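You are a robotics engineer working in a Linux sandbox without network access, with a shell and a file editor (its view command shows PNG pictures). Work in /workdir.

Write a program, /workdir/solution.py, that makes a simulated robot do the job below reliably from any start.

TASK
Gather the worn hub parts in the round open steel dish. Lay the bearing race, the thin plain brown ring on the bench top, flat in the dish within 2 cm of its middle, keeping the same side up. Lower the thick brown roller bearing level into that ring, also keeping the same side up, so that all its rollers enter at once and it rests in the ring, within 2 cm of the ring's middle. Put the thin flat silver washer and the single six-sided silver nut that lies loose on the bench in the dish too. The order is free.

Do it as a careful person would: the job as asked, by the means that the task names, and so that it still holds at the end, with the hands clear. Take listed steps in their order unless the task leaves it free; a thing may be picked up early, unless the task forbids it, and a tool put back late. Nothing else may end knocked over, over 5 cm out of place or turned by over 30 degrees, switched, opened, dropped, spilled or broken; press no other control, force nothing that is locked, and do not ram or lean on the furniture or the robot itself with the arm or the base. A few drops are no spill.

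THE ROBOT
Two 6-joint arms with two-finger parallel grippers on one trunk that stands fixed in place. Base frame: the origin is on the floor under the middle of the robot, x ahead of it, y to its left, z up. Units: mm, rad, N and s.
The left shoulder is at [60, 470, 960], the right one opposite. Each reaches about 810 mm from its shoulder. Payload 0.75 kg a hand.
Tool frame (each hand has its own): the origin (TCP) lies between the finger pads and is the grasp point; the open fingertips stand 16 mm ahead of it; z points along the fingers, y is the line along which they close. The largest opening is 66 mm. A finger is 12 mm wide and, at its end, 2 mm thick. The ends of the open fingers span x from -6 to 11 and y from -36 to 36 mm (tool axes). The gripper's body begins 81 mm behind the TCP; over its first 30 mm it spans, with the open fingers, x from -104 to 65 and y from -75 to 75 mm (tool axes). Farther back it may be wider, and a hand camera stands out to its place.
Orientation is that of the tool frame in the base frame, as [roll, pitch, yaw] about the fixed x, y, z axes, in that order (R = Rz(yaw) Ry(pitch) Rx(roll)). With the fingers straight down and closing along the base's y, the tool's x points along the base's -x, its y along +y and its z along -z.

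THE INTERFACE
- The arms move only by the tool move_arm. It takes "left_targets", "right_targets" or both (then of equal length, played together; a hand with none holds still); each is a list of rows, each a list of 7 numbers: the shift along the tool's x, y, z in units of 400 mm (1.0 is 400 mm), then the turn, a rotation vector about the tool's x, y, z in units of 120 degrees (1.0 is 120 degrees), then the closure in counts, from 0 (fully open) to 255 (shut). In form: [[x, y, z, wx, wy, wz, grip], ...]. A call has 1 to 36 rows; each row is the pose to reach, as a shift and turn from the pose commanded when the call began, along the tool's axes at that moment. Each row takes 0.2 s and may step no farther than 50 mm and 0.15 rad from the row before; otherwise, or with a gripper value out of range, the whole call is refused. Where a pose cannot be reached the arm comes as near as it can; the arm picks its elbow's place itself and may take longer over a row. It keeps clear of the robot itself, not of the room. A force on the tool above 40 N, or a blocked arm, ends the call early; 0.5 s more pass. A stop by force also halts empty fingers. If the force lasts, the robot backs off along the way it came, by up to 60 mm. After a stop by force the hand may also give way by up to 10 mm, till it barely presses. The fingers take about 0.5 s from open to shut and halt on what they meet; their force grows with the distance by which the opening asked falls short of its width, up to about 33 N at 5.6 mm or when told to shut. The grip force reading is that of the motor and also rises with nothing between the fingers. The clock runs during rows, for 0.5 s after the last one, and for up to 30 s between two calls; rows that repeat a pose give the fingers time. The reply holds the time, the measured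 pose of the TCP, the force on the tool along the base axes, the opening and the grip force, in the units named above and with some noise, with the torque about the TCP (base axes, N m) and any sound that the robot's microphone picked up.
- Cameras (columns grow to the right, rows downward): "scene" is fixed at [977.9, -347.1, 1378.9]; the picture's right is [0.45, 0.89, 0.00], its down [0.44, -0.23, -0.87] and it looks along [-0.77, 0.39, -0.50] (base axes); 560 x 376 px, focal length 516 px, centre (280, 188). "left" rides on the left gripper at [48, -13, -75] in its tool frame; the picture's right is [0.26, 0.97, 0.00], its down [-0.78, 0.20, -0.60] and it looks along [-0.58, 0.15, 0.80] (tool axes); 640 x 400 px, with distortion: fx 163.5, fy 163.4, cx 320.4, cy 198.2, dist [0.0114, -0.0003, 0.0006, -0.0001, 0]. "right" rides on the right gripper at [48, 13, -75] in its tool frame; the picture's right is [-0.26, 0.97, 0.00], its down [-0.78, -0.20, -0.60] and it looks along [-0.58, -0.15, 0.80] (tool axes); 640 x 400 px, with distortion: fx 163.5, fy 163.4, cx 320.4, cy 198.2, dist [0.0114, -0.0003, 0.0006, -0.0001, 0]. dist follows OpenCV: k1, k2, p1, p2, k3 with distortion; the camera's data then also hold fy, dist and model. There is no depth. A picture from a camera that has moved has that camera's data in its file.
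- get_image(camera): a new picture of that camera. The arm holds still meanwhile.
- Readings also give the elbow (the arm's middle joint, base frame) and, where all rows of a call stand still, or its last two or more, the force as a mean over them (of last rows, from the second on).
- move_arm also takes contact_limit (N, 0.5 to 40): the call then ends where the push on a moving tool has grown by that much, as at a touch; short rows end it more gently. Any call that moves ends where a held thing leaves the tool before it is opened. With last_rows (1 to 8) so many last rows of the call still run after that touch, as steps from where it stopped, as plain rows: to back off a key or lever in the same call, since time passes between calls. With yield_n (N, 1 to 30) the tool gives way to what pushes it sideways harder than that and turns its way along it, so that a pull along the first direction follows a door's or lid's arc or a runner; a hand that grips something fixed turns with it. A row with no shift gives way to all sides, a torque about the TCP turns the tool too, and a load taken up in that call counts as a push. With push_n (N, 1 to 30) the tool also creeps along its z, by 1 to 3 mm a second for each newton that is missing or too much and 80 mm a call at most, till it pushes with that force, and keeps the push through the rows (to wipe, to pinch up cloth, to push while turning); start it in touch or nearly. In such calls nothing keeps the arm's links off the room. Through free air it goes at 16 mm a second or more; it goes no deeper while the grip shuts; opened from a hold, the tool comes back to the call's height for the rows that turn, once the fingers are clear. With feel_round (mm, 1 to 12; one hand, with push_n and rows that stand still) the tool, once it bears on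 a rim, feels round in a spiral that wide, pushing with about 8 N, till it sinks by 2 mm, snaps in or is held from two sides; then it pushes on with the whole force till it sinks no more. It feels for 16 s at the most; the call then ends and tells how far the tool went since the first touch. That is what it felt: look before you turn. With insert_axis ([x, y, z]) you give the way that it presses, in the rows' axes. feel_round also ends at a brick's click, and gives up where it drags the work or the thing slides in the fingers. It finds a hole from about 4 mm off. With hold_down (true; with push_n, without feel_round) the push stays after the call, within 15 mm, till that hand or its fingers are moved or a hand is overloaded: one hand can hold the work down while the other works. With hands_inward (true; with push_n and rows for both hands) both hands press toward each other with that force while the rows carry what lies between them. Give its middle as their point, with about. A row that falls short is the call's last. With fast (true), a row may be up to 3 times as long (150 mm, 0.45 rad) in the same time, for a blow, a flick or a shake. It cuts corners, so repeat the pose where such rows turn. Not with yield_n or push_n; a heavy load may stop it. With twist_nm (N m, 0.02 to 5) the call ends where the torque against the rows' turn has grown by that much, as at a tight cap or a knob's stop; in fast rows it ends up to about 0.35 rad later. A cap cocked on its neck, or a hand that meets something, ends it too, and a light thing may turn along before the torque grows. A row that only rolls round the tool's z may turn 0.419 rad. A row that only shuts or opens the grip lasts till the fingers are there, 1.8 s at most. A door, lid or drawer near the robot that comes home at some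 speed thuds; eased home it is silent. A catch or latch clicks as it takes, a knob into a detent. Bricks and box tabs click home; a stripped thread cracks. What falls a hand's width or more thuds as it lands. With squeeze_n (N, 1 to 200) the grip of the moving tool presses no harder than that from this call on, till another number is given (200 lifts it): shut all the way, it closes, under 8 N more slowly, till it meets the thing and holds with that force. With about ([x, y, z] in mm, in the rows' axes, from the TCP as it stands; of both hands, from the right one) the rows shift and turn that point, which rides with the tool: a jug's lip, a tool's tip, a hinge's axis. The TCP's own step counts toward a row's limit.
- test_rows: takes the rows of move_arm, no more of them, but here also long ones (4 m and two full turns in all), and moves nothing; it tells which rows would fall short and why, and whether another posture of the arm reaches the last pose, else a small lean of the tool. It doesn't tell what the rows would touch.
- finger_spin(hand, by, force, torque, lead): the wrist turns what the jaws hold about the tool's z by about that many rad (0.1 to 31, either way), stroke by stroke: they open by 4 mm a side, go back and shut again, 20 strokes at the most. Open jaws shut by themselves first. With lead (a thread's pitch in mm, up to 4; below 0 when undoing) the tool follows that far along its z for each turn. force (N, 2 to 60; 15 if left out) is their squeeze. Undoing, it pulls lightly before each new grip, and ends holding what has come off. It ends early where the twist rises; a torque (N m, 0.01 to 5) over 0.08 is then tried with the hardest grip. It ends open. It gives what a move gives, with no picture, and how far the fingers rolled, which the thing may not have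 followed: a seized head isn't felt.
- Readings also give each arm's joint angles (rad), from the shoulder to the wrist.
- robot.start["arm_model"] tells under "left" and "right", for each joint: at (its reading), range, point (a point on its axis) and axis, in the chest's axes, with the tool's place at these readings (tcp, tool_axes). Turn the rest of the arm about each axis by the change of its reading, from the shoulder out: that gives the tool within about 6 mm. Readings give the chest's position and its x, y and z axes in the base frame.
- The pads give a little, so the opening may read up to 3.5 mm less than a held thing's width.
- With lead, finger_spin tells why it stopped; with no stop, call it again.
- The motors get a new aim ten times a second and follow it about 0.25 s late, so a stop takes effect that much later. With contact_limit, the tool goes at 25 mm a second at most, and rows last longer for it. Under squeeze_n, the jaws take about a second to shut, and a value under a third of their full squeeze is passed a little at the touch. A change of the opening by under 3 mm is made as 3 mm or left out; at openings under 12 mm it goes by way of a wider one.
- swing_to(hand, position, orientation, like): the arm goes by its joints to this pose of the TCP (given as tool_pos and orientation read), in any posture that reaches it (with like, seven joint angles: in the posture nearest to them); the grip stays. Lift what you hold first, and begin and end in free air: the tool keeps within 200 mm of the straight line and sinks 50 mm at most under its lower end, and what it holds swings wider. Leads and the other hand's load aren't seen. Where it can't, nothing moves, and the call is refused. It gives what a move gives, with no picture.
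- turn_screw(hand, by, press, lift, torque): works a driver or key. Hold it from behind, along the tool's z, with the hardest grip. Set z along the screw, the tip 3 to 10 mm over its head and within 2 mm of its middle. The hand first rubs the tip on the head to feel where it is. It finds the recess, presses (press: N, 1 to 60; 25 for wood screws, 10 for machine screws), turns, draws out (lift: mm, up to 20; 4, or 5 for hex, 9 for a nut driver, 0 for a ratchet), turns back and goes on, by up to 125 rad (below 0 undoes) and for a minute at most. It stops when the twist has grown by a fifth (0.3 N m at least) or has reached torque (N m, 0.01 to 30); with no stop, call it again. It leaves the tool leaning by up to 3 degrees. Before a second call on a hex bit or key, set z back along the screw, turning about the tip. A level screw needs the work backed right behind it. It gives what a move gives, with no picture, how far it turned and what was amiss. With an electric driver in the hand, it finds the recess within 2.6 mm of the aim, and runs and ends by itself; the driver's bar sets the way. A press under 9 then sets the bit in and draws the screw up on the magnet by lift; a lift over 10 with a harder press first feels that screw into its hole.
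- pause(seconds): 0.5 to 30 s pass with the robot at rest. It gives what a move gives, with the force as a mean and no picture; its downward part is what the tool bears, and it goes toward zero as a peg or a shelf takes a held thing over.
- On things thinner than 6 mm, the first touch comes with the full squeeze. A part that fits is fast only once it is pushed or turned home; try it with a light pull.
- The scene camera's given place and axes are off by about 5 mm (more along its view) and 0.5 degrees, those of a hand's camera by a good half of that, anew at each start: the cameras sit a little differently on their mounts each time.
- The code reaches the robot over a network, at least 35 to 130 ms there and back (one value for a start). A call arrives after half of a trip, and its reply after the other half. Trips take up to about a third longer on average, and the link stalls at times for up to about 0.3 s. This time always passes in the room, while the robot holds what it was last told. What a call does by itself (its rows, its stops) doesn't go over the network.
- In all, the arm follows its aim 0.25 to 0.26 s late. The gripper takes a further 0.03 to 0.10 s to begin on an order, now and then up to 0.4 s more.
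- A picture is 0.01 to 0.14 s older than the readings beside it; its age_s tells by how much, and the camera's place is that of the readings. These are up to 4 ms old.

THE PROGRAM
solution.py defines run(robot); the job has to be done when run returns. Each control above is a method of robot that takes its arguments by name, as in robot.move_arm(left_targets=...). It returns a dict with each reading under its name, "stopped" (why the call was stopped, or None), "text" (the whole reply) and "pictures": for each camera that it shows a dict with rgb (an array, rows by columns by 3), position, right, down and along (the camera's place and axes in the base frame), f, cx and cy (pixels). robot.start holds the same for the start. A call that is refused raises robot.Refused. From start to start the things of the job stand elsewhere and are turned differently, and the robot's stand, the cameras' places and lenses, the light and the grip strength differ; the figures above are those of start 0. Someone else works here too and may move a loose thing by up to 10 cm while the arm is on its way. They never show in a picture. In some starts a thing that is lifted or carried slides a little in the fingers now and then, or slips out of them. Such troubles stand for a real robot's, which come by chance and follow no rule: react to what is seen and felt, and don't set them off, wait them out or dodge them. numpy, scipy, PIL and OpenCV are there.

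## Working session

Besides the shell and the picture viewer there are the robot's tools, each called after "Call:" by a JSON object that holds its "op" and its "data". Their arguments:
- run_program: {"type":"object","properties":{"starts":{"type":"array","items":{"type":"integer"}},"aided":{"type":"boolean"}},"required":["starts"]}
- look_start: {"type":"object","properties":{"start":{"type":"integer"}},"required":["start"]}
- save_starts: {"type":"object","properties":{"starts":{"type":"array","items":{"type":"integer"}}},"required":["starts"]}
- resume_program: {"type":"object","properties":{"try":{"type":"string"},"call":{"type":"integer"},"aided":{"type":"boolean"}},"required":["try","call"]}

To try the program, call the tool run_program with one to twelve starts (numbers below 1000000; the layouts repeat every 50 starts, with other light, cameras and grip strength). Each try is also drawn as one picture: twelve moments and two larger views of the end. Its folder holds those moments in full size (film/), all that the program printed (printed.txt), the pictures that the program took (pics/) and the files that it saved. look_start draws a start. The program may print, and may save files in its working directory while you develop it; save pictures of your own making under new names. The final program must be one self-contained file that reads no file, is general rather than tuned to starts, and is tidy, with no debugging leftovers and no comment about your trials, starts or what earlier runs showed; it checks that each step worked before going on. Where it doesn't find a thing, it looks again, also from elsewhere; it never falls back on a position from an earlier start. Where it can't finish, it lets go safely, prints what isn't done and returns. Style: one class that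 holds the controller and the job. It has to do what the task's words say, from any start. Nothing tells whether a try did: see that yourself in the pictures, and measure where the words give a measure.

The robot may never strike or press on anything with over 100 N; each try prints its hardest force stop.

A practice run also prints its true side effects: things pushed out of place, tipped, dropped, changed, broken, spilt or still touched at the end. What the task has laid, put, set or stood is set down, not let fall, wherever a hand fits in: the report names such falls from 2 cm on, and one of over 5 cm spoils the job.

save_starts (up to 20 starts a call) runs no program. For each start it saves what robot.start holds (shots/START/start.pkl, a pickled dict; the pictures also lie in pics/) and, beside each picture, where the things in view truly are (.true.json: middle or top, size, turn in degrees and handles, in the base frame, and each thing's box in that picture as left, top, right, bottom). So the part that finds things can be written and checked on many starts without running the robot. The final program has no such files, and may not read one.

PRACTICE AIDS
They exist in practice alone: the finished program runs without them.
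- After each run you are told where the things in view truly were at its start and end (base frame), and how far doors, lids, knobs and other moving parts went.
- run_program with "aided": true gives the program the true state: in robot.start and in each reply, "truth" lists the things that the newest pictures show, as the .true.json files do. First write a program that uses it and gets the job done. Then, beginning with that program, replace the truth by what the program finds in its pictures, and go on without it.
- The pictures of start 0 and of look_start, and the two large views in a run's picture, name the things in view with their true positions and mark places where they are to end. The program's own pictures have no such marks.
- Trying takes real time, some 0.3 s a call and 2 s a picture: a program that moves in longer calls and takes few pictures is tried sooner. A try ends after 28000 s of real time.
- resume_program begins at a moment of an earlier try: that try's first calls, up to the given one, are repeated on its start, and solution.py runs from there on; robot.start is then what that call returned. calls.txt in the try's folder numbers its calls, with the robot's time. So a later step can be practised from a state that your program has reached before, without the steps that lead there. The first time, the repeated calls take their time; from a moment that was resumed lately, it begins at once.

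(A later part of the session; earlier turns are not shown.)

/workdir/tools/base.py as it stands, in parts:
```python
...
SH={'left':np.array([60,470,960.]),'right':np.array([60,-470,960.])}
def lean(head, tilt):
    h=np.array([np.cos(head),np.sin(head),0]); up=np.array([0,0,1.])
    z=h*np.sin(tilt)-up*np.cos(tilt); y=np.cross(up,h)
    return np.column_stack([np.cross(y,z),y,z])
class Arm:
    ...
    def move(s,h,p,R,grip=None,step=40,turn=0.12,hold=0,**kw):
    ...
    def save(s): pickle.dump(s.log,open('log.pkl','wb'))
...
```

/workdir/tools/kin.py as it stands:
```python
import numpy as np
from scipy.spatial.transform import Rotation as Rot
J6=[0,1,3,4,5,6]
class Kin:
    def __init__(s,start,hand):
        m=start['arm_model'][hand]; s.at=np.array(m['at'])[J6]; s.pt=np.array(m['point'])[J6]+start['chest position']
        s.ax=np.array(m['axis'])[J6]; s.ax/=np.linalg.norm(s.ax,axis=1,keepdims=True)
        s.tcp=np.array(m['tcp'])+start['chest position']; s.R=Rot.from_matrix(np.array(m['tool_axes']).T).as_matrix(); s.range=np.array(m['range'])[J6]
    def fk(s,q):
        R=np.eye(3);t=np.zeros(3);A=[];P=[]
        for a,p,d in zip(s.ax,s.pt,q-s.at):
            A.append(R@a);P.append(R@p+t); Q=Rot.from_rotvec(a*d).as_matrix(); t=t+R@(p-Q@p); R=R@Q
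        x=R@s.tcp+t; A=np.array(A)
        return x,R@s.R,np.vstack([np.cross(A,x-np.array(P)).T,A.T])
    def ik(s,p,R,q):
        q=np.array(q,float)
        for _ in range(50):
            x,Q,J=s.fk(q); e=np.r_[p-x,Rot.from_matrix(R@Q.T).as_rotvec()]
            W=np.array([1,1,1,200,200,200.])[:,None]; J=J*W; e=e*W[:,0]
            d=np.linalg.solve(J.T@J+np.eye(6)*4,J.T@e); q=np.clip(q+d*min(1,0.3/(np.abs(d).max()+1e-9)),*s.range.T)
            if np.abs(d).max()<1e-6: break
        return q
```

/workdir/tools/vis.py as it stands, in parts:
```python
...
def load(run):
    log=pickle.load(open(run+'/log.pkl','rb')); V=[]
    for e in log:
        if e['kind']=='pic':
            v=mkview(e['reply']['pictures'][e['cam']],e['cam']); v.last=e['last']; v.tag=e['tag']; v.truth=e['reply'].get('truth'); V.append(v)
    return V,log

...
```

```bash
cd /workdir; cat > tools/t2.py <<'E'
import sys; sys.path.insert(0,'/workdir/tools')
from vis import *; from kin import *
log=pickle.load(open(sys.argv[1]+'/log.pkl','rb'))
st=pickle.load(open('shots/%s/start.pkl'%sys.argv[2],'rb'))
K={h:Kin(st,h) for h in ('left','right')}; prev={}
for e in log:
    if e['kind']!='move': continue
    h=e['hand'];k=K[h];r=e['reply'];q=np.array(r[h+'_joint angles'])[J6]
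    x,R,J=k.fk(q); qc=k.ik(*e['cmd'],q); pc,pq=prev.get(h,(q,q))
    f=lambda a:' '.join('%3.0f'%v for v in a)
    print('%.1f'%r['time_s'],'%4.0f'%((qc-pc)[1]*1000),'| dq',f((q-pq)*1000),'| lag',f((q-qc)*1000),r[h+'_gripper_width']); prev[h]=(qc,q)
E
python3 tools/t2.py runs/004_start3 3; grep refused runs/004*/printed.txt
```

```text
1.5   -1 | dq   0   0   0   0   0   0 | lag   2   1   1  -0   4   6 65.9
3.3   -0 | dq   0   1   2   0  -2  -2 | lag   2   2   3  -0   2   4 65.9
4.8   -0 | dq   0   0   2   0  -1   0 | lag   2   2   5  -0   1   4 65.9
6.5   -0 | dq  -2   0   1   0  -4   0 | lag   0   2   6  -0  -3   4 52.9
8.3   -0 | dq   0   0   2   0   0   0 | lag   0   2   8  -0  -3   4 40.0
10.1   -0 | dq   0   0   0  -5   0   0 | lag   0   2   8  -5  -3   4 27.0
11.7    0 | dq   0   2  -2   5   4   0 | lag   0   4   6  -0   1   4 14.1
13.9    0 | dq   0   0   0   0   0   0 | lag   0   4   6  -0   1   4 5.9
15.6    0 | dq   0   0   0   0   0   0 | lag   0   4   6  -0   1   4 0.0
17.6   -0 | dq   0   2   0   0   0   0 | lag   0   6   6  -0   1   4 65.9
18.6    5 | dq   4   0   0   0   0   4 | lag  -1   1   1  -5  -4   3 65.9
19.5    5 | dq   2   5   7   9   5   0 | lag  -4   1   3  -1  -4  -2 65.9
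20.3    5 | dq   5   9   4   3  10   7 | lag  -4   5   2  -3   1  -0 65.9
21.2    5 | dq   9   3   7   4   4   7 | lag   0   3   4  -4  -0   2 65.9
22.1    5 | dq   5   4   2   3   2   3 | lag   0   2   1  -6  -3  -0 65.9
22.9    5 | dq   2   5   7   9   1   0 | lag  -3   2   3  -2  -7  -5 65.9
23.8   -5 | dq  -2   0   1   0   2   0 | lag   0   7   9   3  -0  -0 65.9
24.6   -5 | dq  -4   0  -1  -4  -2  -3 | lag   1  12  13   4   3   2 65.9
25.5   -5 | dq  -5   0  -4  -3  -7  -5 | lag   1  17  14   6   1   2 65.9
26.3   -5 | dq  -5   0  -5  -7  -3  -4 | lag   1  22  14   4   3   3 65.9
27.2   -5 | dq  -2   0  -7  -9  -4   0 | lag   4  27  12  -0   4   8 65.9
28.0   -5 | dq  -7   0  -7  -2  -7  -5 | lag   2  32  10   3   2   8 65.9
28.9   -5 | dq  -3  -3  -2  -5  -8 -12 | lag   4  34  13   3  -1   1 65.9
29.8   -5 | dq  -9  -2 -10  -1   0  -9 | lag   0  37   8   7   4  -3 65.9
30.6   -5 | dq   0  -5  -4 -11  -6   0 | lag   5  37   9   1   3   2 65.9
31.5   -5 | dq  -9  -4  -5  -2  -1  -9 | lag   1  38   9   4   7  -2 65.9
32.3   -5 | dq  -3  -5  -4  -3  -9  -1 | lag   3  38  10   6   3   2 65.9
33.1   -5 | dq  -7  -5  -5  -5  -2  -6 | lag   1  38  10   6   6   1 65.9
34.0    5 | dq   0   0  -2   0  -1  -1 | lag  -4  33   3   1  -0  -5 65.9
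34.9    5 | dq   7   0   4   0   1   7 | lag  -2  28   2  -4  -4  -3 65.9
35.7    5 | dq   2   0   5  10   6   1 | lag  -5  23   2   1  -3  -7 65.9
36.6    5 | dq   7   0   4   4   6   7 | lag  -3  18   1  -0  -2  -5 65.9
37.4    5 | dq   7   0   7   3   2   7 | lag  -1  13   3  -2  -5  -3 65.9
38.3    5 | dq   5   0   1   2   5   4 | lag  -1   8  -1  -5  -5  -4 65.9
39.1    5 | dq   3   0   6   8   7   2 | lag  -3   3   0  -2  -3  -7 65.9
39.9    5 | dq   4   7   5   7   4  12 | lag  -4   5   0  -0  -4  -0 65.9
40.8    5 | dq   7  10   2   2  12   5 | lag  -2  10  -3  -3   3  -0 65.9
41.6    5 | dq   5   4   5   4   2   5 | lag  -2   9  -3  -4  -0  -0 65.9
42.4    5 | dq   5   1   9   5   0   4 | lag  -2   5   1  -4  -5  -1 65.9
43.3    5 | dq   4   4   5   5   2   3 | lag  -3   4   1  -4  -8  -3 65.9
44.6  366 | dq -25 366 -421 -23 -264 -31 | lag   2   4  16   3  10  -4 65.9
46.4    0 | dq  -2   2  -5   0  -2   0 | lag   0   6  11   3   8  -4 65.9
47.3    5 | dq   4   4  -2  -1  -3  10 | lag  -1   5   4  -3  -0   1 65.9
48.1    5 | dq   3   8   2   5   3  -2 | lag  -3   8   1  -3  -2  -6 65.9
48.9    5 | dq   6   2  10   7   2   4 | lag  -2   5   6  -1  -5  -7 65.9
49.8    5 | dq   5   7   0   7  11   7 | lag  -2   7   1   1   1  -5 65.9
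50.7    5 | dq   7   5   0   2   7   7 | lag   0   7  -4  -2   3  -3 65.9
51.5    5 | dq   5   2   9   1   1   5 | lag   0   4   0  -6  -1  -3 65.9
52.3   -5 | dq  -2   4   0   0  -1  -3 | lag   3  13   5  -1   3  -1 65.9
53.2   -5 | dq  -7   0  -9   0   1  -7 | lag   1  18   1   4   9  -3 65.9
54.0   -5 | dq  -5   0  -3  -7  -7  -6 | lag   1  23   3   2   7  -4 65.9
55.0   -5 | dq  -7   0  -2   0  -5  -5 | lag  -1  28   6   7   7  -4 65.9
55.8   -5 | dq  -3   0  -7  -7  -5  -3 | lag   1  33   4   5   7  -2 65.9
56.7   -5 | dq  -4   0  -3  -7  -4  -4 | lag   2  38   6   3   8  -1 65.9
57.5   -5 | dq  -3  -2  -2  -5 -10  -5 | lag   4  41   9   3   3  -1 65.9
58.4   -5 | dq  -5   0  -7  -5   0  -3 | lag   4  46   7   3   8   1 65.9
59.2   -5 | dq  -6  -5  -5  -9  -5  -2 | lag   3  46   7  -1   8   4 65.9
60.1   -5 | dq  -7  -6  -4  -1  -9  -7 | lag   1  45   8   3   4   2 65.9
60.9   -5 | dq  -7  -8  -3  -4  -9  -7 | lag  -1  42  10   4  -0  -0 65.9
61.8   -5 | dq  -3   0  -9  -2  -2  -5 | lag   1  47   6   7   3  -0 65.9
62.6    5 | dq   2   0   4  -3   0   1 | lag  -2  42   5  -1  -2  -4 65.9
63.5    5 | dq   5   0   5   0   4   7 | lag  -2  37   5  -6  -3  -2 65.9
64.3    5 | dq   5   0   2  10   7   4 | lag  -2  32   2  -1  -1  -3 65.9
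65.2    5 | dq   5  -2   3   2   3   7 | lag  -2  25   0  -4  -3  -1 65.9
66.0    5 | dq   6   0   9   7   6   3 | lag  -1  20   4  -2  -2  -3 65.9
66.9    5 | dq   6   0   1   2   8   7 | lag   0  15   0  -5   1  -1 65.9
67.9    5 | dq   4   2   7   8   0   4 | lag  -1  12   2  -2  -4  -2 65.9
68.7    5 | dq   3   0   2   4  13   1 | lag  -3   7  -1  -3   4  -6 65.9
69.6    5 | dq   4   1  12   9  -2   4 | lag  -4   3   6   1  -3  -7 65.9
70.4    5 | dq   7  11   0   1   9   9 | lag  -2   9   1  -3   1  -3 65.9
71.3    5 | dq   7   5   2   4   8   5 | lag   0   9  -2  -4   4  -3 65.9
72.2    5 | dq   2   0   7  10   0   2 | lag  -3   4   0   1  -1  -6 65.9
73.9  454 | dq -25 456 -754 -28 -63 -25 | lag   2   6  21   3   1  -1 65.9
75.8    0 | dq  -2   1  -3   0   0   0 | lag   0   7  18   3   1  -1 65.9
76.7    5 | dq   2   6   3   2   4   2 | lag  -3   8  16  -0   0  -4 65.9
77.5    5 | dq   5   1  21  -2 -12   9 | lag  -3   4  32  -7 -17  -0 65.9
78.3    5 | dq   6   4  -2  11  12   5 | lag  -2   3  25  -1 -10  -0 65.9
79.2    5 | dq   7  15 -21   3  19   7 | lag   0  13  -1  -3   4   2 65.9
80.0    5 | dq   5   0  20   2  -5   5 | lag   0   8  14  -6  -6   2 65.9
80.9    5 | dq   5   4   3   5   5   2 | lag   0   7  12  -6  -6  -1 65.9
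81.7   -5 | dq  -2   2 -12   0   7  -4 | lag   3  14   5  -1   6  -0 65.9
82.6   -5 | dq  -3   0  -7  -8  -2  -1 | lag   5  19   3  -4   9   4 65.9
83.7   -5 | dq -11   0 -11   5  -3 -11 | lag  -1  24  -3   6  11  -2 65.9
84.5   -5 | dq  -3   0 -10  -9   0  -2 | lag   1  29  -8   2  16   1 65.9
85.3   -5 | dq  -4   0   0  -7 -12  -3 | lag   2  34  -3  -0   9   3 65.9
86.3   -5 | dq  -5   0  -7  -2   1  -9 | lag   2  39  -5   3  15  -1 65.9
87.3   -5 | dq  -3   0  14  -8 -24  -1 | lag   4  44  14  -0  -4   3 65.9
88.1   -5 | dq  -7   0 -11   0   0  -9 | lag   2  49   8   5   1  -1 65.9
88.9   -5 | dq  -2  -2 -15 -14   5   0 | lag   5  52  -2  -4  11   4 65.9
89.9   -5 | dq  -7  -4  -7  -2  -3  -5 | lag   3  53  -4  -1  13   4 65.9
90.7   -5 | dq  -7 -12  16   0 -18  -7 | lag   1  46  17   4   0   2 65.9
91.5   -5 | dq  -5  -5  -4  -5  -3  -7 | lag   1  46  18   4   2  -0 65.9
92.4    5 | dq   3  -2   4  -2  -2   5 | lag  -1  39  17  -3  -5  -0 65.9
93.2    5 | dq   4   0  10   0   0   9 | lag  -2  34  22  -8 -10   4 65.9
94.1    5 | dq   3   0  -5  16  16  -4 | lag  -4  29  12   3   1  -5 65.9
95.1    5 | dq   6   0  24   0  -9   9 | lag  -3  24  31  -2 -13  -1 65.9
96.0    5 | dq   3   0   7  12   4   2 | lag  -5  19  33   5 -14  -4 65.9
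97.0    5 | dq   7   0  16  -2   0   8 | lag  -3  14  44  -2 -19  -1 65.9
98.1    5 | dq   5   0   0   2   7   7 | lag  -3   9  39  -5 -17   1 65.9
98.9    5 | dq   5   0  -7   7  10   0 | lag  -3   4  27  -3 -12  -4 65.9
100.0    5 | dq   4   4   0   5   9   7 | lag  -4   3  22  -3  -8  -2 65.9
100.9    5 | dq   9   3  10   2   1  11 | lag   0   1  27  -6 -12   4 65.9
101.8    5 | dq   5   9  -5   5  11   0 | lag   0   5  17  -6  -6  -1 65.9
102.7    5 | dq   3  14 -10   7  17   8 | lag  -2  14   2  -4   6   2 65.9
```

View /workdir/runs/004_start3/film.png

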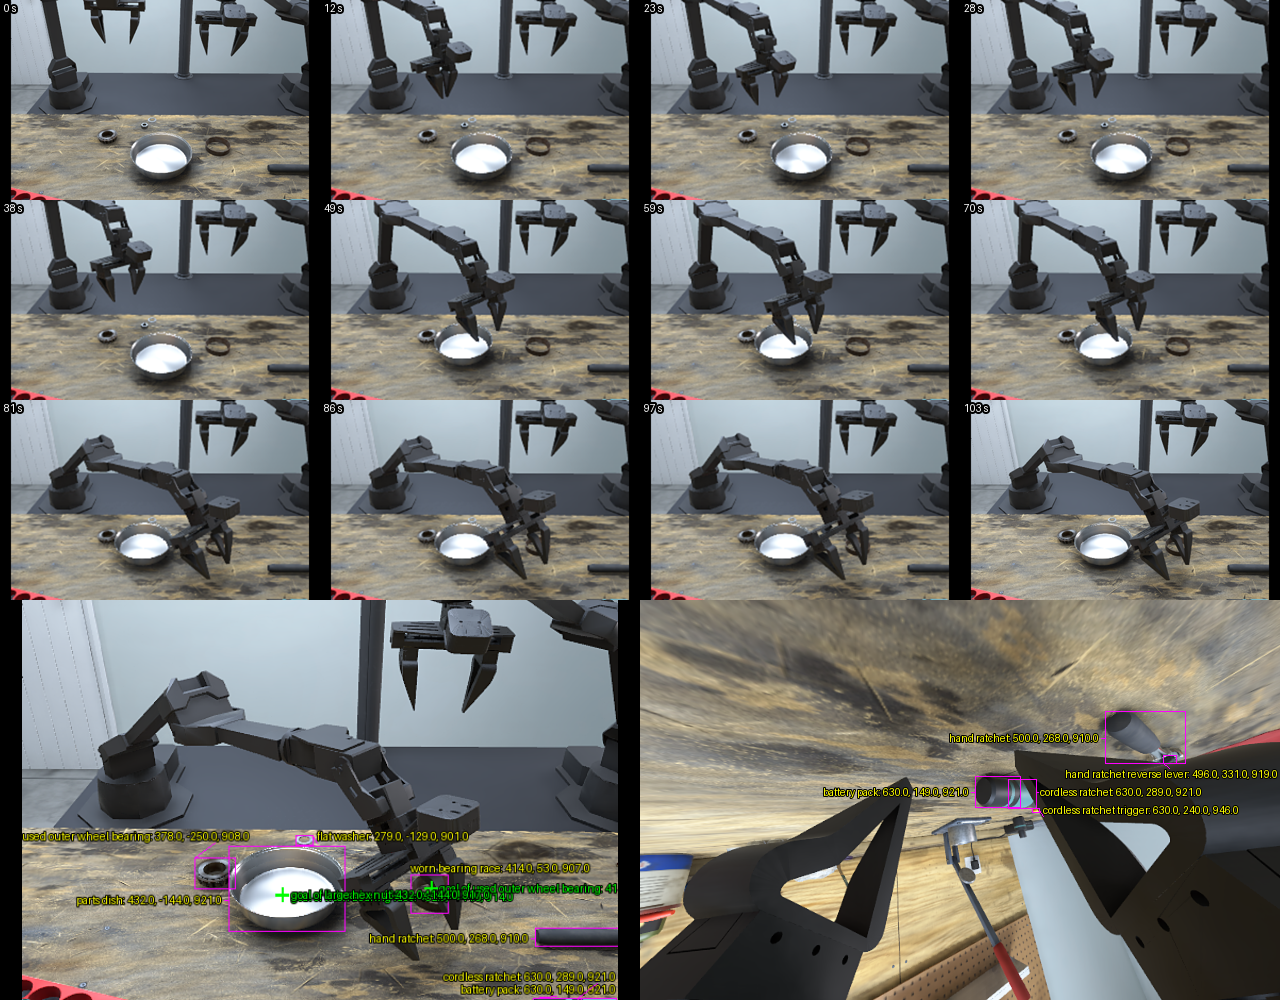

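```bash
cd /workdir; cat > exp3.py <<'E'
def run(robot):
    a=Arm(robot); K=Kin(robot.start,'right'); h='right'
    def q(): return np.array(a.last[h+'_joint angles'])[J6]
    def rec(kind='move'): a.log.append(dict(kind=kind,hand=h,cmd=a.cmd[h],reply={k:v for k,v in a.last.items() if k!='pictures'}))
    def swing(p,R):
        a.last=robot.swing_to(hand=h,position=[float(v) for v in p],orientation=[float(v) for v in Rot.from_matrix(R).as_euler('xyz')]); a.cmd[h]=(np.array(p,float),R); rec()
    def pause(t=0.5): a.last=robot.pause(seconds=t); rec()
    for r,t,z in [(560,25,1060),(700,42,1050)]:
        hd=0.75; p=SH[h]+[r*np.cos(hd),r*np.sin(hd),0]; p[2]=z
        swing(p,lean(hd,np.radians(t)))
        for k in range(5): pause()
        for k in range(8): a.move(h,*a.cmd[h])
        for k in range(4): a.move(h,*a.cmd[h],hold=6)
        qc=K.ik(*a.cmd[h],q())
        for k in range(8):
            qc=qc+np.array([0,0.005,0,0,0,0]); x,R,_=K.fk(qc); a.move(h,x,R,step=0.6); pause()
    a.save()
E
cat tools/base.py tools/kin.py exp3.py > solution.py
cat > tools/t2.py <<'E'
import sys; sys.path.insert(0,'/workdir/tools')
from vis import *; from kin import *
log=pickle.load(open(sys.argv[1]+'/log.pkl','rb'))
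st=pickle.load(open('shots/%s/start.pkl'%sys.argv[2],'rb'))
K={h:Kin(st,h) for h in ('left','right')}; prev={}
for e in log:
    if e['kind']!='move': continue
    h=e['hand'];k=K[h];r=e['reply'];q=np.array(r[h+'_joint angles'])[J6]
    x,R,J=k.fk(q); qc=k.ik(*e['cmd'],q); pc,pq=prev.get(h,(q,q))
    f=lambda a:' '.join('%3.0f'%v for v in a)
    print('%.1f'%r['time_s'],'%4.0f'%((qc-pc)[1]*1000),'| dq',f((q-pq)*1000),'| lag',f((q-qc)*1000),np.array(r[h+'_tool_pos'])-e['cmd'][0],r[h+'_wrist_force']); prev[h]=(qc,q)
E
```

```text
(no output)
```

Call:
{"op": "run_program", "data": {"starts": [3], "aided": true}}

```text
start 3: the program crashed; ended at 45 s after 35 calls; force stops 0; side effects: none; picture: runs/005_start3/film.png
truly, at the start (base frame, mm): worn bearing race middle [414.0, 53.0, 907.0], turned 3.0 degrees; dish top [478.0, -98.0, 914.0], turned 17.0 degrees; used outer wheel bearing middle [378.0, -250.0, 908.0], turned 122.0 degrees; flat washer middle [279.0, -129.0, 901.0], turned 150.0 degrees; parts dish middle [478.0, -98.0, 921.0], turned 17.0 degrees; large hex nut middle [320.0, -150.0, 905.0], turned -90.0 degrees; hand ratchet middle [500.0, 268.0, 910.0], turned -90.0 degrees; battery pack middle [630.0, 149.0, 921.0], turned 97.0 degrees; grease brush middle [348.0, 413.0, 904.0], turned -89.0 degrees; hand ratchet drive square middle [500.0, 360.0, 921.0], turned to -0.0 degrees (shut 0.0, open 360.0); cordless ratchet trigger middle [630.0, 240.0, 946.0], slid to -0.0 (shut 0.0, open 4.0)
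truly, at the end (base frame, mm): worn bearing race middle [414.0, 53.0, 907.0], turned 3.0 degrees; dish top [478.0, -98.0, 914.0], turned 17.0 degrees; used outer wheel bearing middle [378.0, -250.0, 908.0], turned 122.0 degrees; flat washer middle [279.0, -129.0, 901.0], turned 150.0 degrees; parts dish middle [478.0, -98.0, 921.0], turned 17.0 degrees; large hex nut middle [320.0, -150.0, 905.0], turned -90.0 degrees; battery pack middle [630.0, 149.0, 921.0], turned 97.0 degrees; deep socket middle [669.0, -330.0, 935.0], turned 45.0 degrees; deep socket middle [664.0, -350.0, 935.0], turned 15.0 degrees; deep socket middle [658.0, -371.0, 935.0], turned 95.0 degrees; cordless ratchet trigger middle [630.0, 240.0, 946.0], slid to -0.0 (shut 0.0, open 4.0); hand ratchet middle [500.0, 268.0, 910.0], turned -90.0 degrees; universal joint head middle [731.0, -370.0, 946.0], turned to 13.0 degrees (shut -28.0, open 28.0); universal joint middle [731.0, -366.0, 919.0], turned -90.0 degrees; cordless ratchet middle [630.0, 289.0, 921.0], turned 100.0 degrees; grease brush middle [348.0, 413.0, 904.0], turned -89.0 degrees
truly, parts that move: hand ratchet drive square turns from 0 (shut) to 360 (open) degrees: -0 at the start, -0 to -0 on the way, -0 at the end; cordless ratchet trigger slides from 0 (shut) to 4 (open) mm: -0 at the start, -0 to -0 on the way, -0 at the end; universal joint head turns from -28 (shut) to 28 (open) degrees: 13 at the start, 13 to 13 on the way, 13 at the end
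3.5, -3.7, -0.4] w 65.9 0.0 None []
right t 16.2 cmd [ 469.75  -88.28 1060.  ] err [-0.65 -0.12 -8.6 ] [-0.86  0.87  0.13] F [-3.5, -3.0, -0.8] w 65.9 0.1 None []
right t 18.3 cmd [ 469.75  -88.28 1060.  ] err [-0.55  0.08 -9.  ] [-0.86  0.87  0.13] F [-3.9, -3.8, 1.5] w 65.9 0.1 None []
right t 20.3 cmd [ 469.75  -88.28 1060.  ] err [-0.55  0.08 -9.2 ] [-0.86  0.87  0.13] F [-3.9, -2.2, 0.2] w 65.9 0.0 None []
right t 22.4 cmd [ 469.75  -88.28 1060.  ] err [-0.45  0.08 -9.3 ] [-0.86  0.87  0.13] F [-3.4, -3.3, 0.0] w 65.9 0.1 None []
right t 24.0 cmd [ 470.11  -87.95 1057.2 ] err [-0.41  0.15 -6.5 ] [-0.58  0.58  0.13] F [-0.8, -1.3, 2.7] w 65.9 0.1 None []
right t 26.8 cmd [ 470.46  -87.62 1054.4 ] err [-0.86 -0.18 -5.5 ] [-0.47  0.45  0.13] F [2.0, 2.0, 5.3] w 65.9 0.0 None []
right t 29.6 cmd [ 470.8   -87.3  1051.59] err [-0.9  -0.6  -5.09] [-0.31  0.29  0.08] F [2.1, 1.9, 5.1] w 65.9 0.1 None []
right t 32.4 cmd [ 471.13  -87.   1048.78] err [-0.93 -0.6  -4.78] [-0.23  0.28  0.16] F [-3.5, -2.8, 1.5] w 65.9 0.0 None []
right t 35.1 cmd [ 471.45  -86.7  1045.97] err [-0.75 -0.6  -6.97] [-0.42  0.5   0.16] F [-14.3, -13.5, -6.7] w 65.9 0.0 None []
right t 37.9 cmd [ 471.76  -86.41 1043.16] err [-1.36 -1.29 -5.96] [-0.66  0.74  0.16] F [-10.7, -9.3, -4.3] w 65.9 0.0 None []
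right t 40.7 cmd [ 472.06  -86.13 1040.34] err [-0.56 -0.47 -8.14] [-0.74  0.82  0.16] F [-14.7, -14.0, -7.9] w 65.9 0.2 None []
right t 43.5 cmd [ 472.34  -85.86 1037.53] err [-0.64 -0.64 -6.73] [-0.7   0.7   0.14] F [-12.3, -12.3, -6.5] w 65.9 0.2 None []
Traceback (most recent call last):
  File "solution.py", line 66, in run
    swing(p,lean(hd,np.radians(t)))
    ~~~~~^^^^^^^^^^^^^^^^^^^^^^^^^^
  File "solution.py", line 62, in swing
    a.last=robot.swing_to(hand=h,position=[float(v) for v in p],orientation=[float(v) for v in Rot.from_matrix(R).as_euler('xyz')]); a.cmd[h]=(np.array(p,float),R); rec()
           ~~~~~~~~~~~~~~^^^^^^^^^^^^^^^^^^^^^^^^^^^^^^^^^^^^^^^^^^^^^^^^^^^^^^^^^^^^^^^^^^^^^^^^^^^^^^^^^^^^^^^^^^^^^^^^^^^^^^^^^^
Refused: it found no way there; nothing moved
```

```bash
cd /workdir; python3 tools/t2.py runs/005_start3 3
```

```text
Traceback (most recent call last):
  File "/workdir/tools/t2.py", line 3, in <module>
    log=pickle.load(open(sys.argv[1]+'/log.pkl','rb'))
                    ~~~~^^^^^^^^^^^^^^^^^^^^^^^^^^^^^
FileNotFoundError: [Errno 2] No such file or directory: 'runs/005_start3/log.pkl'
```

```bash
cd /workdir; head -14 runs/005_start3/printed.txt | cut -c1-140; sed -i 's/\[(560,25,1060),(700,42,1050)\]/[(700,42,1010)]/' exp3.py; cat tools/base.py tools/kin.py exp3.py > solution.py
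```

```text
right t 8.3 cmd [ 469.75  -88.28 1060.  ] err [-1.15 -0.12 -8.1 ] [-0.86  0.87  0.13] F [-5.5, -4.1, -0.9] w 65.9 0.0 None []
right t 9.1 cmd [ 469.75  -88.28 1060.  ] err [-1.05 -0.12 -8.2 ] [-0.86  0.87  0.13] F [-4.9, -4.1, -0.5] w 65.9 0.2 None []
right t 10.0 cmd [ 469.75  -88.28 1060.  ] err [-1.05 -0.12 -8.3 ] [-0.86  0.87  0.13] F [-4.9, -4.9, -0.1] w 65.9 0.1 None []
right t 10.8 cmd [ 469.75  -88.28 1060.  ] err [-0.95 -0.12 -8.3 ] [-0.86  0.87  0.13] F [-4.4, -4.3, -0.3] w 65.9 0.1 None []
right t 11.7 cmd [ 469.75  -88.28 1060.  ] err [-0.95 -0.12 -8.2 ] [-0.86  0.87  0.13] F [-4.5, -3.5, -0.2] w 65.9 0.1 None []
right t 12.5 cmd [ 469.75  -88.28 1060.  ] err [-0.85 -0.12 -8.3 ] [-0.86  0.87  0.13] F [-4.4, -4.3, 0.9] w 65.9 0.1 None []
right t 13.3 cmd [ 469.75  -88.28 1060.  ] err [-0.85 -0.12 -8.4 ] [-0.86  0.87  0.13] F [-4.3, -3.1, 0.3] w 65.9 0.1 None []
right t 14.2 cmd [ 469.75  -88.28 1060.  ] err [-0.75 -0.12 -8.4 ] [-0.86  0.87  0.13] F [-3.5, -3.7, -0.4] w 65.9 0.0 None []
right t 16.2 cmd [ 469.75  -88.28 1060.  ] err [-0.65 -0.12 -8.6 ] [-0.86  0.87  0.13] F [-3.5, -3.0, -0.8] w 65.9 0.1 None []
right t 18.3 cmd [ 469.75  -88.28 1060.  ] err [-0.55  0.08 -9.  ] [-0.86  0.87  0.13] F [-3.9, -3.8, 1.5] w 65.9 0.1 None []
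right t 20.3 cmd [ 469.75  -88.28 1060.  ] err [-0.55  0.08 -9.2 ] [-0.86  0.87  0.13] F [-3.9, -2.2, 0.2] w 65.9 0.0 None []
right t 22.4 cmd [ 469.75  -88.28 1060.  ] err [-0.45  0.08 -9.3 ] [-0.86  0.87  0.13] F [-3.4, -3.3, 0.0] w 65.9 0.1 None []
right t 24.0 cmd [ 470.11  -87.95 1057.2 ] err [-0.41  0.15 -6.5 ] [-0.58  0.58  0.13] F [-0.8, -1.3, 2.7] w 65.9 0.1 None []
right t 26.8 cmd [ 470.46  -87.62 1054.4 ] err [-0.86 -0.18 -5.5 ] [-0.47  0.45  0.13] F [2.0, 2.0, 5.3] w 65.9 0.0 None []
```

Call:
{"op": "run_program", "data": {"starts": [3], "aided": true}}

```text
start 3: the program ran to its end; ended at 46 s after 34 calls; force stops 0; side effects: none; picture: runs/006_start3/film.png
truly, at the start (base frame, mm): worn bearing race middle [414.0, 53.0, 907.0], turned 3.0 degrees; dish top [478.0, -98.0, 914.0], turned 17.0 degrees; used outer wheel bearing middle [378.0, -250.0, 908.0], turned 122.0 degrees; flat washer middle [279.0, -129.0, 901.0], turned 150.0 degrees; parts dish middle [478.0, -98.0, 921.0], turned 17.0 degrees; large hex nut middle [320.0, -150.0, 905.0], turned -90.0 degrees; hand ratchet middle [500.0, 268.0, 910.0], turned -90.0 degrees; battery pack middle [630.0, 149.0, 921.0], turned 97.0 degrees; grease brush middle [348.0, 413.0, 904.0], turned -89.0 degrees; hand ratchet drive square middle [500.0, 360.0, 921.0], turned to -0.0 degrees (shut 0.0, open 360.0); cordless ratchet trigger middle [630.0, 240.0, 946.0], slid to -0.0 (shut 0.0, open 4.0)
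truly, at the end (base frame, mm): worn bearing race middle [414.0, 53.0, 907.0], turned 3.0 degrees; dish top [478.0, -98.0, 914.0], turned 17.0 degrees; used outer wheel bearing middle [378.0, -250.0, 908.0], turned 122.0 degrees; flat washer middle [279.0, -129.0, 901.0], turned 150.0 degrees; parts dish middle [478.0, -98.0, 921.0], turned 17.0 degrees; large hex nut middle [320.0, -150.0, 905.0], turned -90.0 degrees; battery pack middle [630.0, 149.0, 921.0], turned 97.0 degrees; cordless ratchet trigger middle [630.0, 240.0, 946.0], slid to -0.0 (shut 0.0, open 4.0); hand ratchet middle [500.0, 268.0, 910.0], turned -90.0 degrees; cordless ratchet middle [630.0, 289.0, 921.0], turned 100.0 degrees; hand ratchet reverse lever middle [496.0, 331.0, 919.0], turned to -30.0 degrees (shut -30.0, open 30.0); deep socket middle [669.0, -330.0, 935.0], turned 45.0 degrees; hand ratchet drive square middle [500.0, 360.0, 921.0], turned to -0.0 degrees (shut 0.0, open 360.0); deep socket middle [664.0, -350.0, 935.0], turned 15.0 degrees; deep socket middle [658.0, -371.0, 935.0], turned 95.0 degrees; lug nut middle [967.0, -111.0, 919.0], turned -59.0 degrees
truly, parts that move: hand ratchet drive square turns from 0 (shut) to 360 (open) degrees: -0 at the start, -0 to -0 on the way, -0 at the end; cordless ratchet trigger slides from 0 (shut) to 4 (open) mm: -0 at the start, -0 to -0 on the way, -0 at the end; universal joint head turns from -28 (shut) to 28 (open) degrees: 13 at the start, 13 to 13 on the way, 13 at the end; hand ratchet reverse lever turns from -30 (shut) to 30 (open) degrees: -30 at the start, -30 to -30 on the way, -30 at the end
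.12] F [-12.8, -10.5, -1.3] w 65.9 0.0 None []
right t 9.2 cmd [ 572.18    7.15 1010.  ] err [ -1.38  -0.35 -12.6 ] [-0.82  1.11 -0.12] F [-11.6, -9.8, -0.6] w 65.9 0.0 None []
right t 10.0 cmd [ 572.18    7.15 1010.  ] err [ -1.38  -0.35 -12.6 ] [-0.82  1.11 -0.12] F [-10.5, -9.9, -1.3] w 65.9 0.1 None []
right t 10.9 cmd [ 572.18    7.15 1010.  ] err [ -1.28  -0.35 -12.6 ] [-0.76  1.17 -0.04] F [-10.7, -8.5, -0.5] w 65.9 0.2 None []
right t 11.7 cmd [ 572.18    7.15 1010.  ] err [ -1.18  -0.35 -12.7 ] [-0.76  1.17 -0.04] F [-9.4, -8.8, 0.3] w 65.9 0.0 None []
right t 12.5 cmd [ 572.18    7.15 1010.  ] err [ -1.18  -0.35 -12.8 ] [-0.76  1.17 -0.04] F [-9.2, -8.2, -0.4] w 65.9 0.1 None []
right t 13.4 cmd [ 572.18    7.15 1010.  ] err [ -1.08  -0.25 -12.8 ] [-0.76  1.17 -0.04] F [-8.7, -7.1, -0.1] w 65.9 0.1 None []
right t 14.2 cmd [ 572.18    7.15 1010.  ] err [ -1.08  -0.25 -12.9 ] [-0.76  1.17 -0.04] F [-7.6, -7.5, -0.7] w 65.9 0.0 None []
right t 16.2 cmd [ 572.18    7.15 1010.  ] err [ -0.88  -0.25 -13.1 ] [-0.83  1.19 -0.19] F [-7.9, -6.2, -0.9] w 65.9 0.0 None []
right t 18.3 cmd [ 572.18    7.15 1010.  ] err [ -0.88  -0.15 -13.4 ] [-0.83  1.19 -0.19] F [-6.4, -5.7, 0.0] w 65.9 0.0 None []
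right t 20.3 cmd [ 572.18    7.15 1010.  ] err [ -0.78  -0.15 -13.6 ] [-0.83  1.19 -0.19] F [-6.0, -5.0, 0.4] w 65.9 0.2 None []
right t 22.4 cmd [ 572.18    7.15 1010.  ] err [ -0.78  -0.15 -13.9 ] [-0.83  1.19 -0.19] F [-5.2, -4.7, 1.1] w 65.9 0.0 None []
right t 24.2 cmd [ 572.36    7.31 1006.5 ] err [ -0.16  -0.31 -11.2 ] [-0.84  0.87 -0.22] F [-21.0, -20.4, -5.8] w 65.9 0.0 None []
right t 27.2 cmd [ 572.52    7.46 1003.  ] err [ -0.52  -0.56 -13.8 ] [-0.99  1.04 -0.21] F [-19.2, -18.4, -5.1] w 65.9 0.0 None []
right t 30.1 cmd [572.67   7.6  999.49] err [ -0.47  -0.8  -15.99] [-1.04  1.15 -0.18] F [-19.7, -17.0, -5.9] w 65.9 0.0 None []
right t 33.1 cmd [572.81   7.73 995.99] err [ -0.41  -0.53 -14.39] [-0.87  0.91 -0.15] F [7.2, 8.1, 5.1] w 65.9 0.0 None []
right t 36.1 cmd [572.94   7.85 992.49] err [ -0.94  -0.75 -10.99] [-0.91  0.88 -0.14] F [-21.1, -19.4, -5.9] w 65.9 0.1 None []
right t 39.1 cmd [573.05   7.95 988.98] err [ -0.65  -0.55 -11.68] [-0.95  1.   -0.21] F [-20.8, -19.1, -4.6] w 65.9 0.1 None []
right t 42.0 cmd [573.15   8.05 985.47] err [ -0.65  -0.15 -14.17] [-0.88  0.91 -0.16] F [7.5, 6.8, 5.5] w 65.9 0.0 None []
right t 45.0 cmd [573.24   8.13 981.97] err [ -1.34  -1.13 -16.97] [-1.08  1.19 -0.12] F [-1.8, -1.4, 1.0] w 65.9 0.1 None []
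```

```bash
cd /workdir; python3 tools/t2.py runs/006_start3 3
```

```text
1.9   -6 | dq   0   0   0   0   0   0 | lag   2   6  21  -0   3   6 [ -2.68  -0.85 -13.2 ] [-19.4, -17.4, -4.5]
3.0    0 | dq   0   1  -3   0   0  -2 | lag   2   7  18  -0   3   4 [ -2.18  -0.45 -12.7 ] [-18.8, -16.9, -4.8]
4.1    0 | dq   0   0  -2   0  -2   0 | lag   2   7  16  -0   1   4 [ -2.18  -0.35 -12.8 ] [-16.2, -14.6, -3.0]
5.2    0 | dq   0   0   0   0   0   0 | lag   2   7  16  -0   1   4 [ -2.08  -0.35 -12.8 ] [-15.3, -14.1, -2.3]
6.3    0 | dq   0   0   0   0   0   0 | lag   2   7  16  -0   1   4 [ -1.88  -0.35 -12.7 ] [-13.6, -11.9, -2.1]
7.5   -0 | dq  -2   2  -2   0   0   0 | lag   0   9  14  -0   1   4 [ -1.78  -0.35 -12.7 ] [-13.7, -11.7, -2.0]
8.3    0 | dq   0   0   0   0   0   0 | lag   0   9  14  -0   1   4 [ -1.68  -0.35 -12.7 ] [-12.8, -10.5, -1.3]
9.2    0 | dq   0   0   0   0   0   0 | lag   0   9  14  -0   1   4 [ -1.38  -0.35 -12.6 ] [-11.6, -9.8, -0.6]
10.0    0 | dq   0   0   0   0   0   0 | lag   0   9  14  -0   1   4 [ -1.38  -0.35 -12.6 ] [-10.5, -9.9, -1.3]
10.9    0 | dq   0   0   0   0   0   0 | lag   0   9  14  -0   1   4 [ -1.28  -0.35 -12.6 ] [-10.7, -8.5, -0.5]
11.7    0 | dq   0   0  -2   0   0   0 | lag   0   9  12  -0   1   4 [ -1.18  -0.35 -12.7 ] [-9.4, -8.8, 0.3]
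12.5    0 | dq   0   0   0   0   0   0 | lag   0   9  12  -0   1   4 [ -1.18  -0.35 -12.8 ] [-9.2, -8.2, -0.4]
13.4   -0 | dq   0   2   0   0   0   0 | lag   0  11  12  -0   1   4 [ -1.08  -0.25 -12.8 ] [-8.7, -7.1, -0.1]
14.2    0 | dq   0   0   0   0  -1   0 | lag   0  11  12  -0   0   4 [ -1.08  -0.25 -12.9 ] [-7.6, -7.5, -0.7]
16.2    0 | dq   0   0   0   0   0   0 | lag   0  11  12  -0   0   4 [ -0.88  -0.25 -13.1 ] [-7.9, -6.2, -0.9]
18.3    0 | dq   0   0   0   0   0   0 | lag   0  11  12  -0   0   4 [ -0.88  -0.15 -13.4 ] [-6.4, -5.7, 0.0]
20.3   -0 | dq   0   2   0   0   0   0 | lag   0  13  12  -0   0   4 [ -0.78  -0.15 -13.6 ] [-6.0, -5.0, 0.4]
22.4    0 | dq   0   0   0   0   0   0 | lag   0  13  12  -0   0   4 [ -0.78  -0.15 -13.9 ] [-5.2, -4.7, 1.1]
24.2    5 | dq   0   8 -15  -3   8   0 | lag   0  16  -3  -3   8   4 [ -0.16  -0.31 -11.2 ] [-21.0, -20.4, -5.8]
25.3    0 | dq   0   0   0   0   0   0 | lag   0  16  -3  -3   8   4 [ -0.06  -0.21 -11.1 ] [-18.9, -18.6, -5.9]
27.2    5 | dq   0   0  14   0  -8   0 | lag   0  11  11  -3   0   4 [ -0.52  -0.56 -13.8 ] [-19.2, -18.4, -5.1]
28.3    0 | dq   0   4 -11   0   7   0 | lag   0  15   0  -3   7   4 [ -0.52  -0.56 -11.6 ] [-21.2, -20.4, -5.9]
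30.1    5 | dq   0   0  21   0 -13   0 | lag   0  10  21  -3  -6   4 [ -0.47  -0.8  -15.99] [-19.7, -17.0, -5.9]
31.3    0 | dq   0   2  -5   0   2   0 | lag   0  12  16  -3  -4   4 [ -0.37  -0.8  -14.39] [-19.3, -18.7, -4.7]
33.1    5 | dq   0   0  10   0  -8   0 | lag   0   7  26  -3 -12   4 [ -0.41  -0.53 -14.39] [7.2, 8.1, 5.1]
34.2    0 | dq   0   0   0   0   0   0 | lag   0   7  26  -3 -12   4 [ -0.41  -0.53 -14.89] [6.4, 7.0, 4.9]
36.1    5 | dq   0   6 -15  -2  15   0 | lag   0   8  11  -5   3   4 [ -0.94  -0.75 -10.99] [-21.1, -19.4, -5.9]
37.2   -0 | dq   0   2  -2   2   0   0 | lag   0  10   9  -3   3   4 [ -0.94  -0.65 -11.09] [-20.4, -18.6, -5.1]
39.1    5 | dq   0  14 -17   0  11   0 | lag   0  19  -8  -3  14   4 [ -0.65  -0.55 -11.68] [-20.8, -19.1, -4.6]
40.2    0 | dq   0   0  -2   0   0   0 | lag   0  19 -10  -3  14   4 [ -0.65  -0.45 -11.48] [-19.5, -19.2, -3.4]
42.0    5 | dq   0   2  15   0 -14   0 | lag   0  16   5  -3   0   4 [ -0.65  -0.15 -14.17] [7.5, 6.8, 5.5]
43.2    0 | dq   0   0   0   0   0   0 | lag   0  16   5  -3   0   4 [ -0.65  -0.15 -14.57] [5.3, 7.1, 3.3]
45.0    5 | dq   0   2  16   0  -6   0 | lag   0  13  21  -3  -6   4 [ -1.34  -1.13 -16.97] [-1.8, -1.4, 1.0]
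46.2    0 | dq   0   0   0   0   0   0 | lag   0  13  21  -3  -6   4 [ -1.24  -1.03 -16.87] [-8.1, -7.7, -1.1]
```

```bash
cd /workdir; python3 - <<'E'
import sys; sys.path.insert(0,'tools')
from vis import *
V,log=load('runs/004_start4')
ims=[]
for v in V[:7]:
    print(v.tag,v.last['right_gripper_width'])
lut=(255*(np.arange(256)/255)**0.55).astype(np.uint8)
ims=[cv2.resize(lut[V[k].rgb[100:400,100:580,::-1]],None,fx=2,fy=2,interpolation=cv2.INTER_CUBIC) for k in (0,2,4,6)]
cv2.imwrite('view/m.png',np.vstack([np.hstack(ims[:2]),np.hstack(ims[2:])]))
E
```

```text
0 66.1
50 52.9
100 40.0
150 26.9
200 14.0
230 5.9
255 0.0
```

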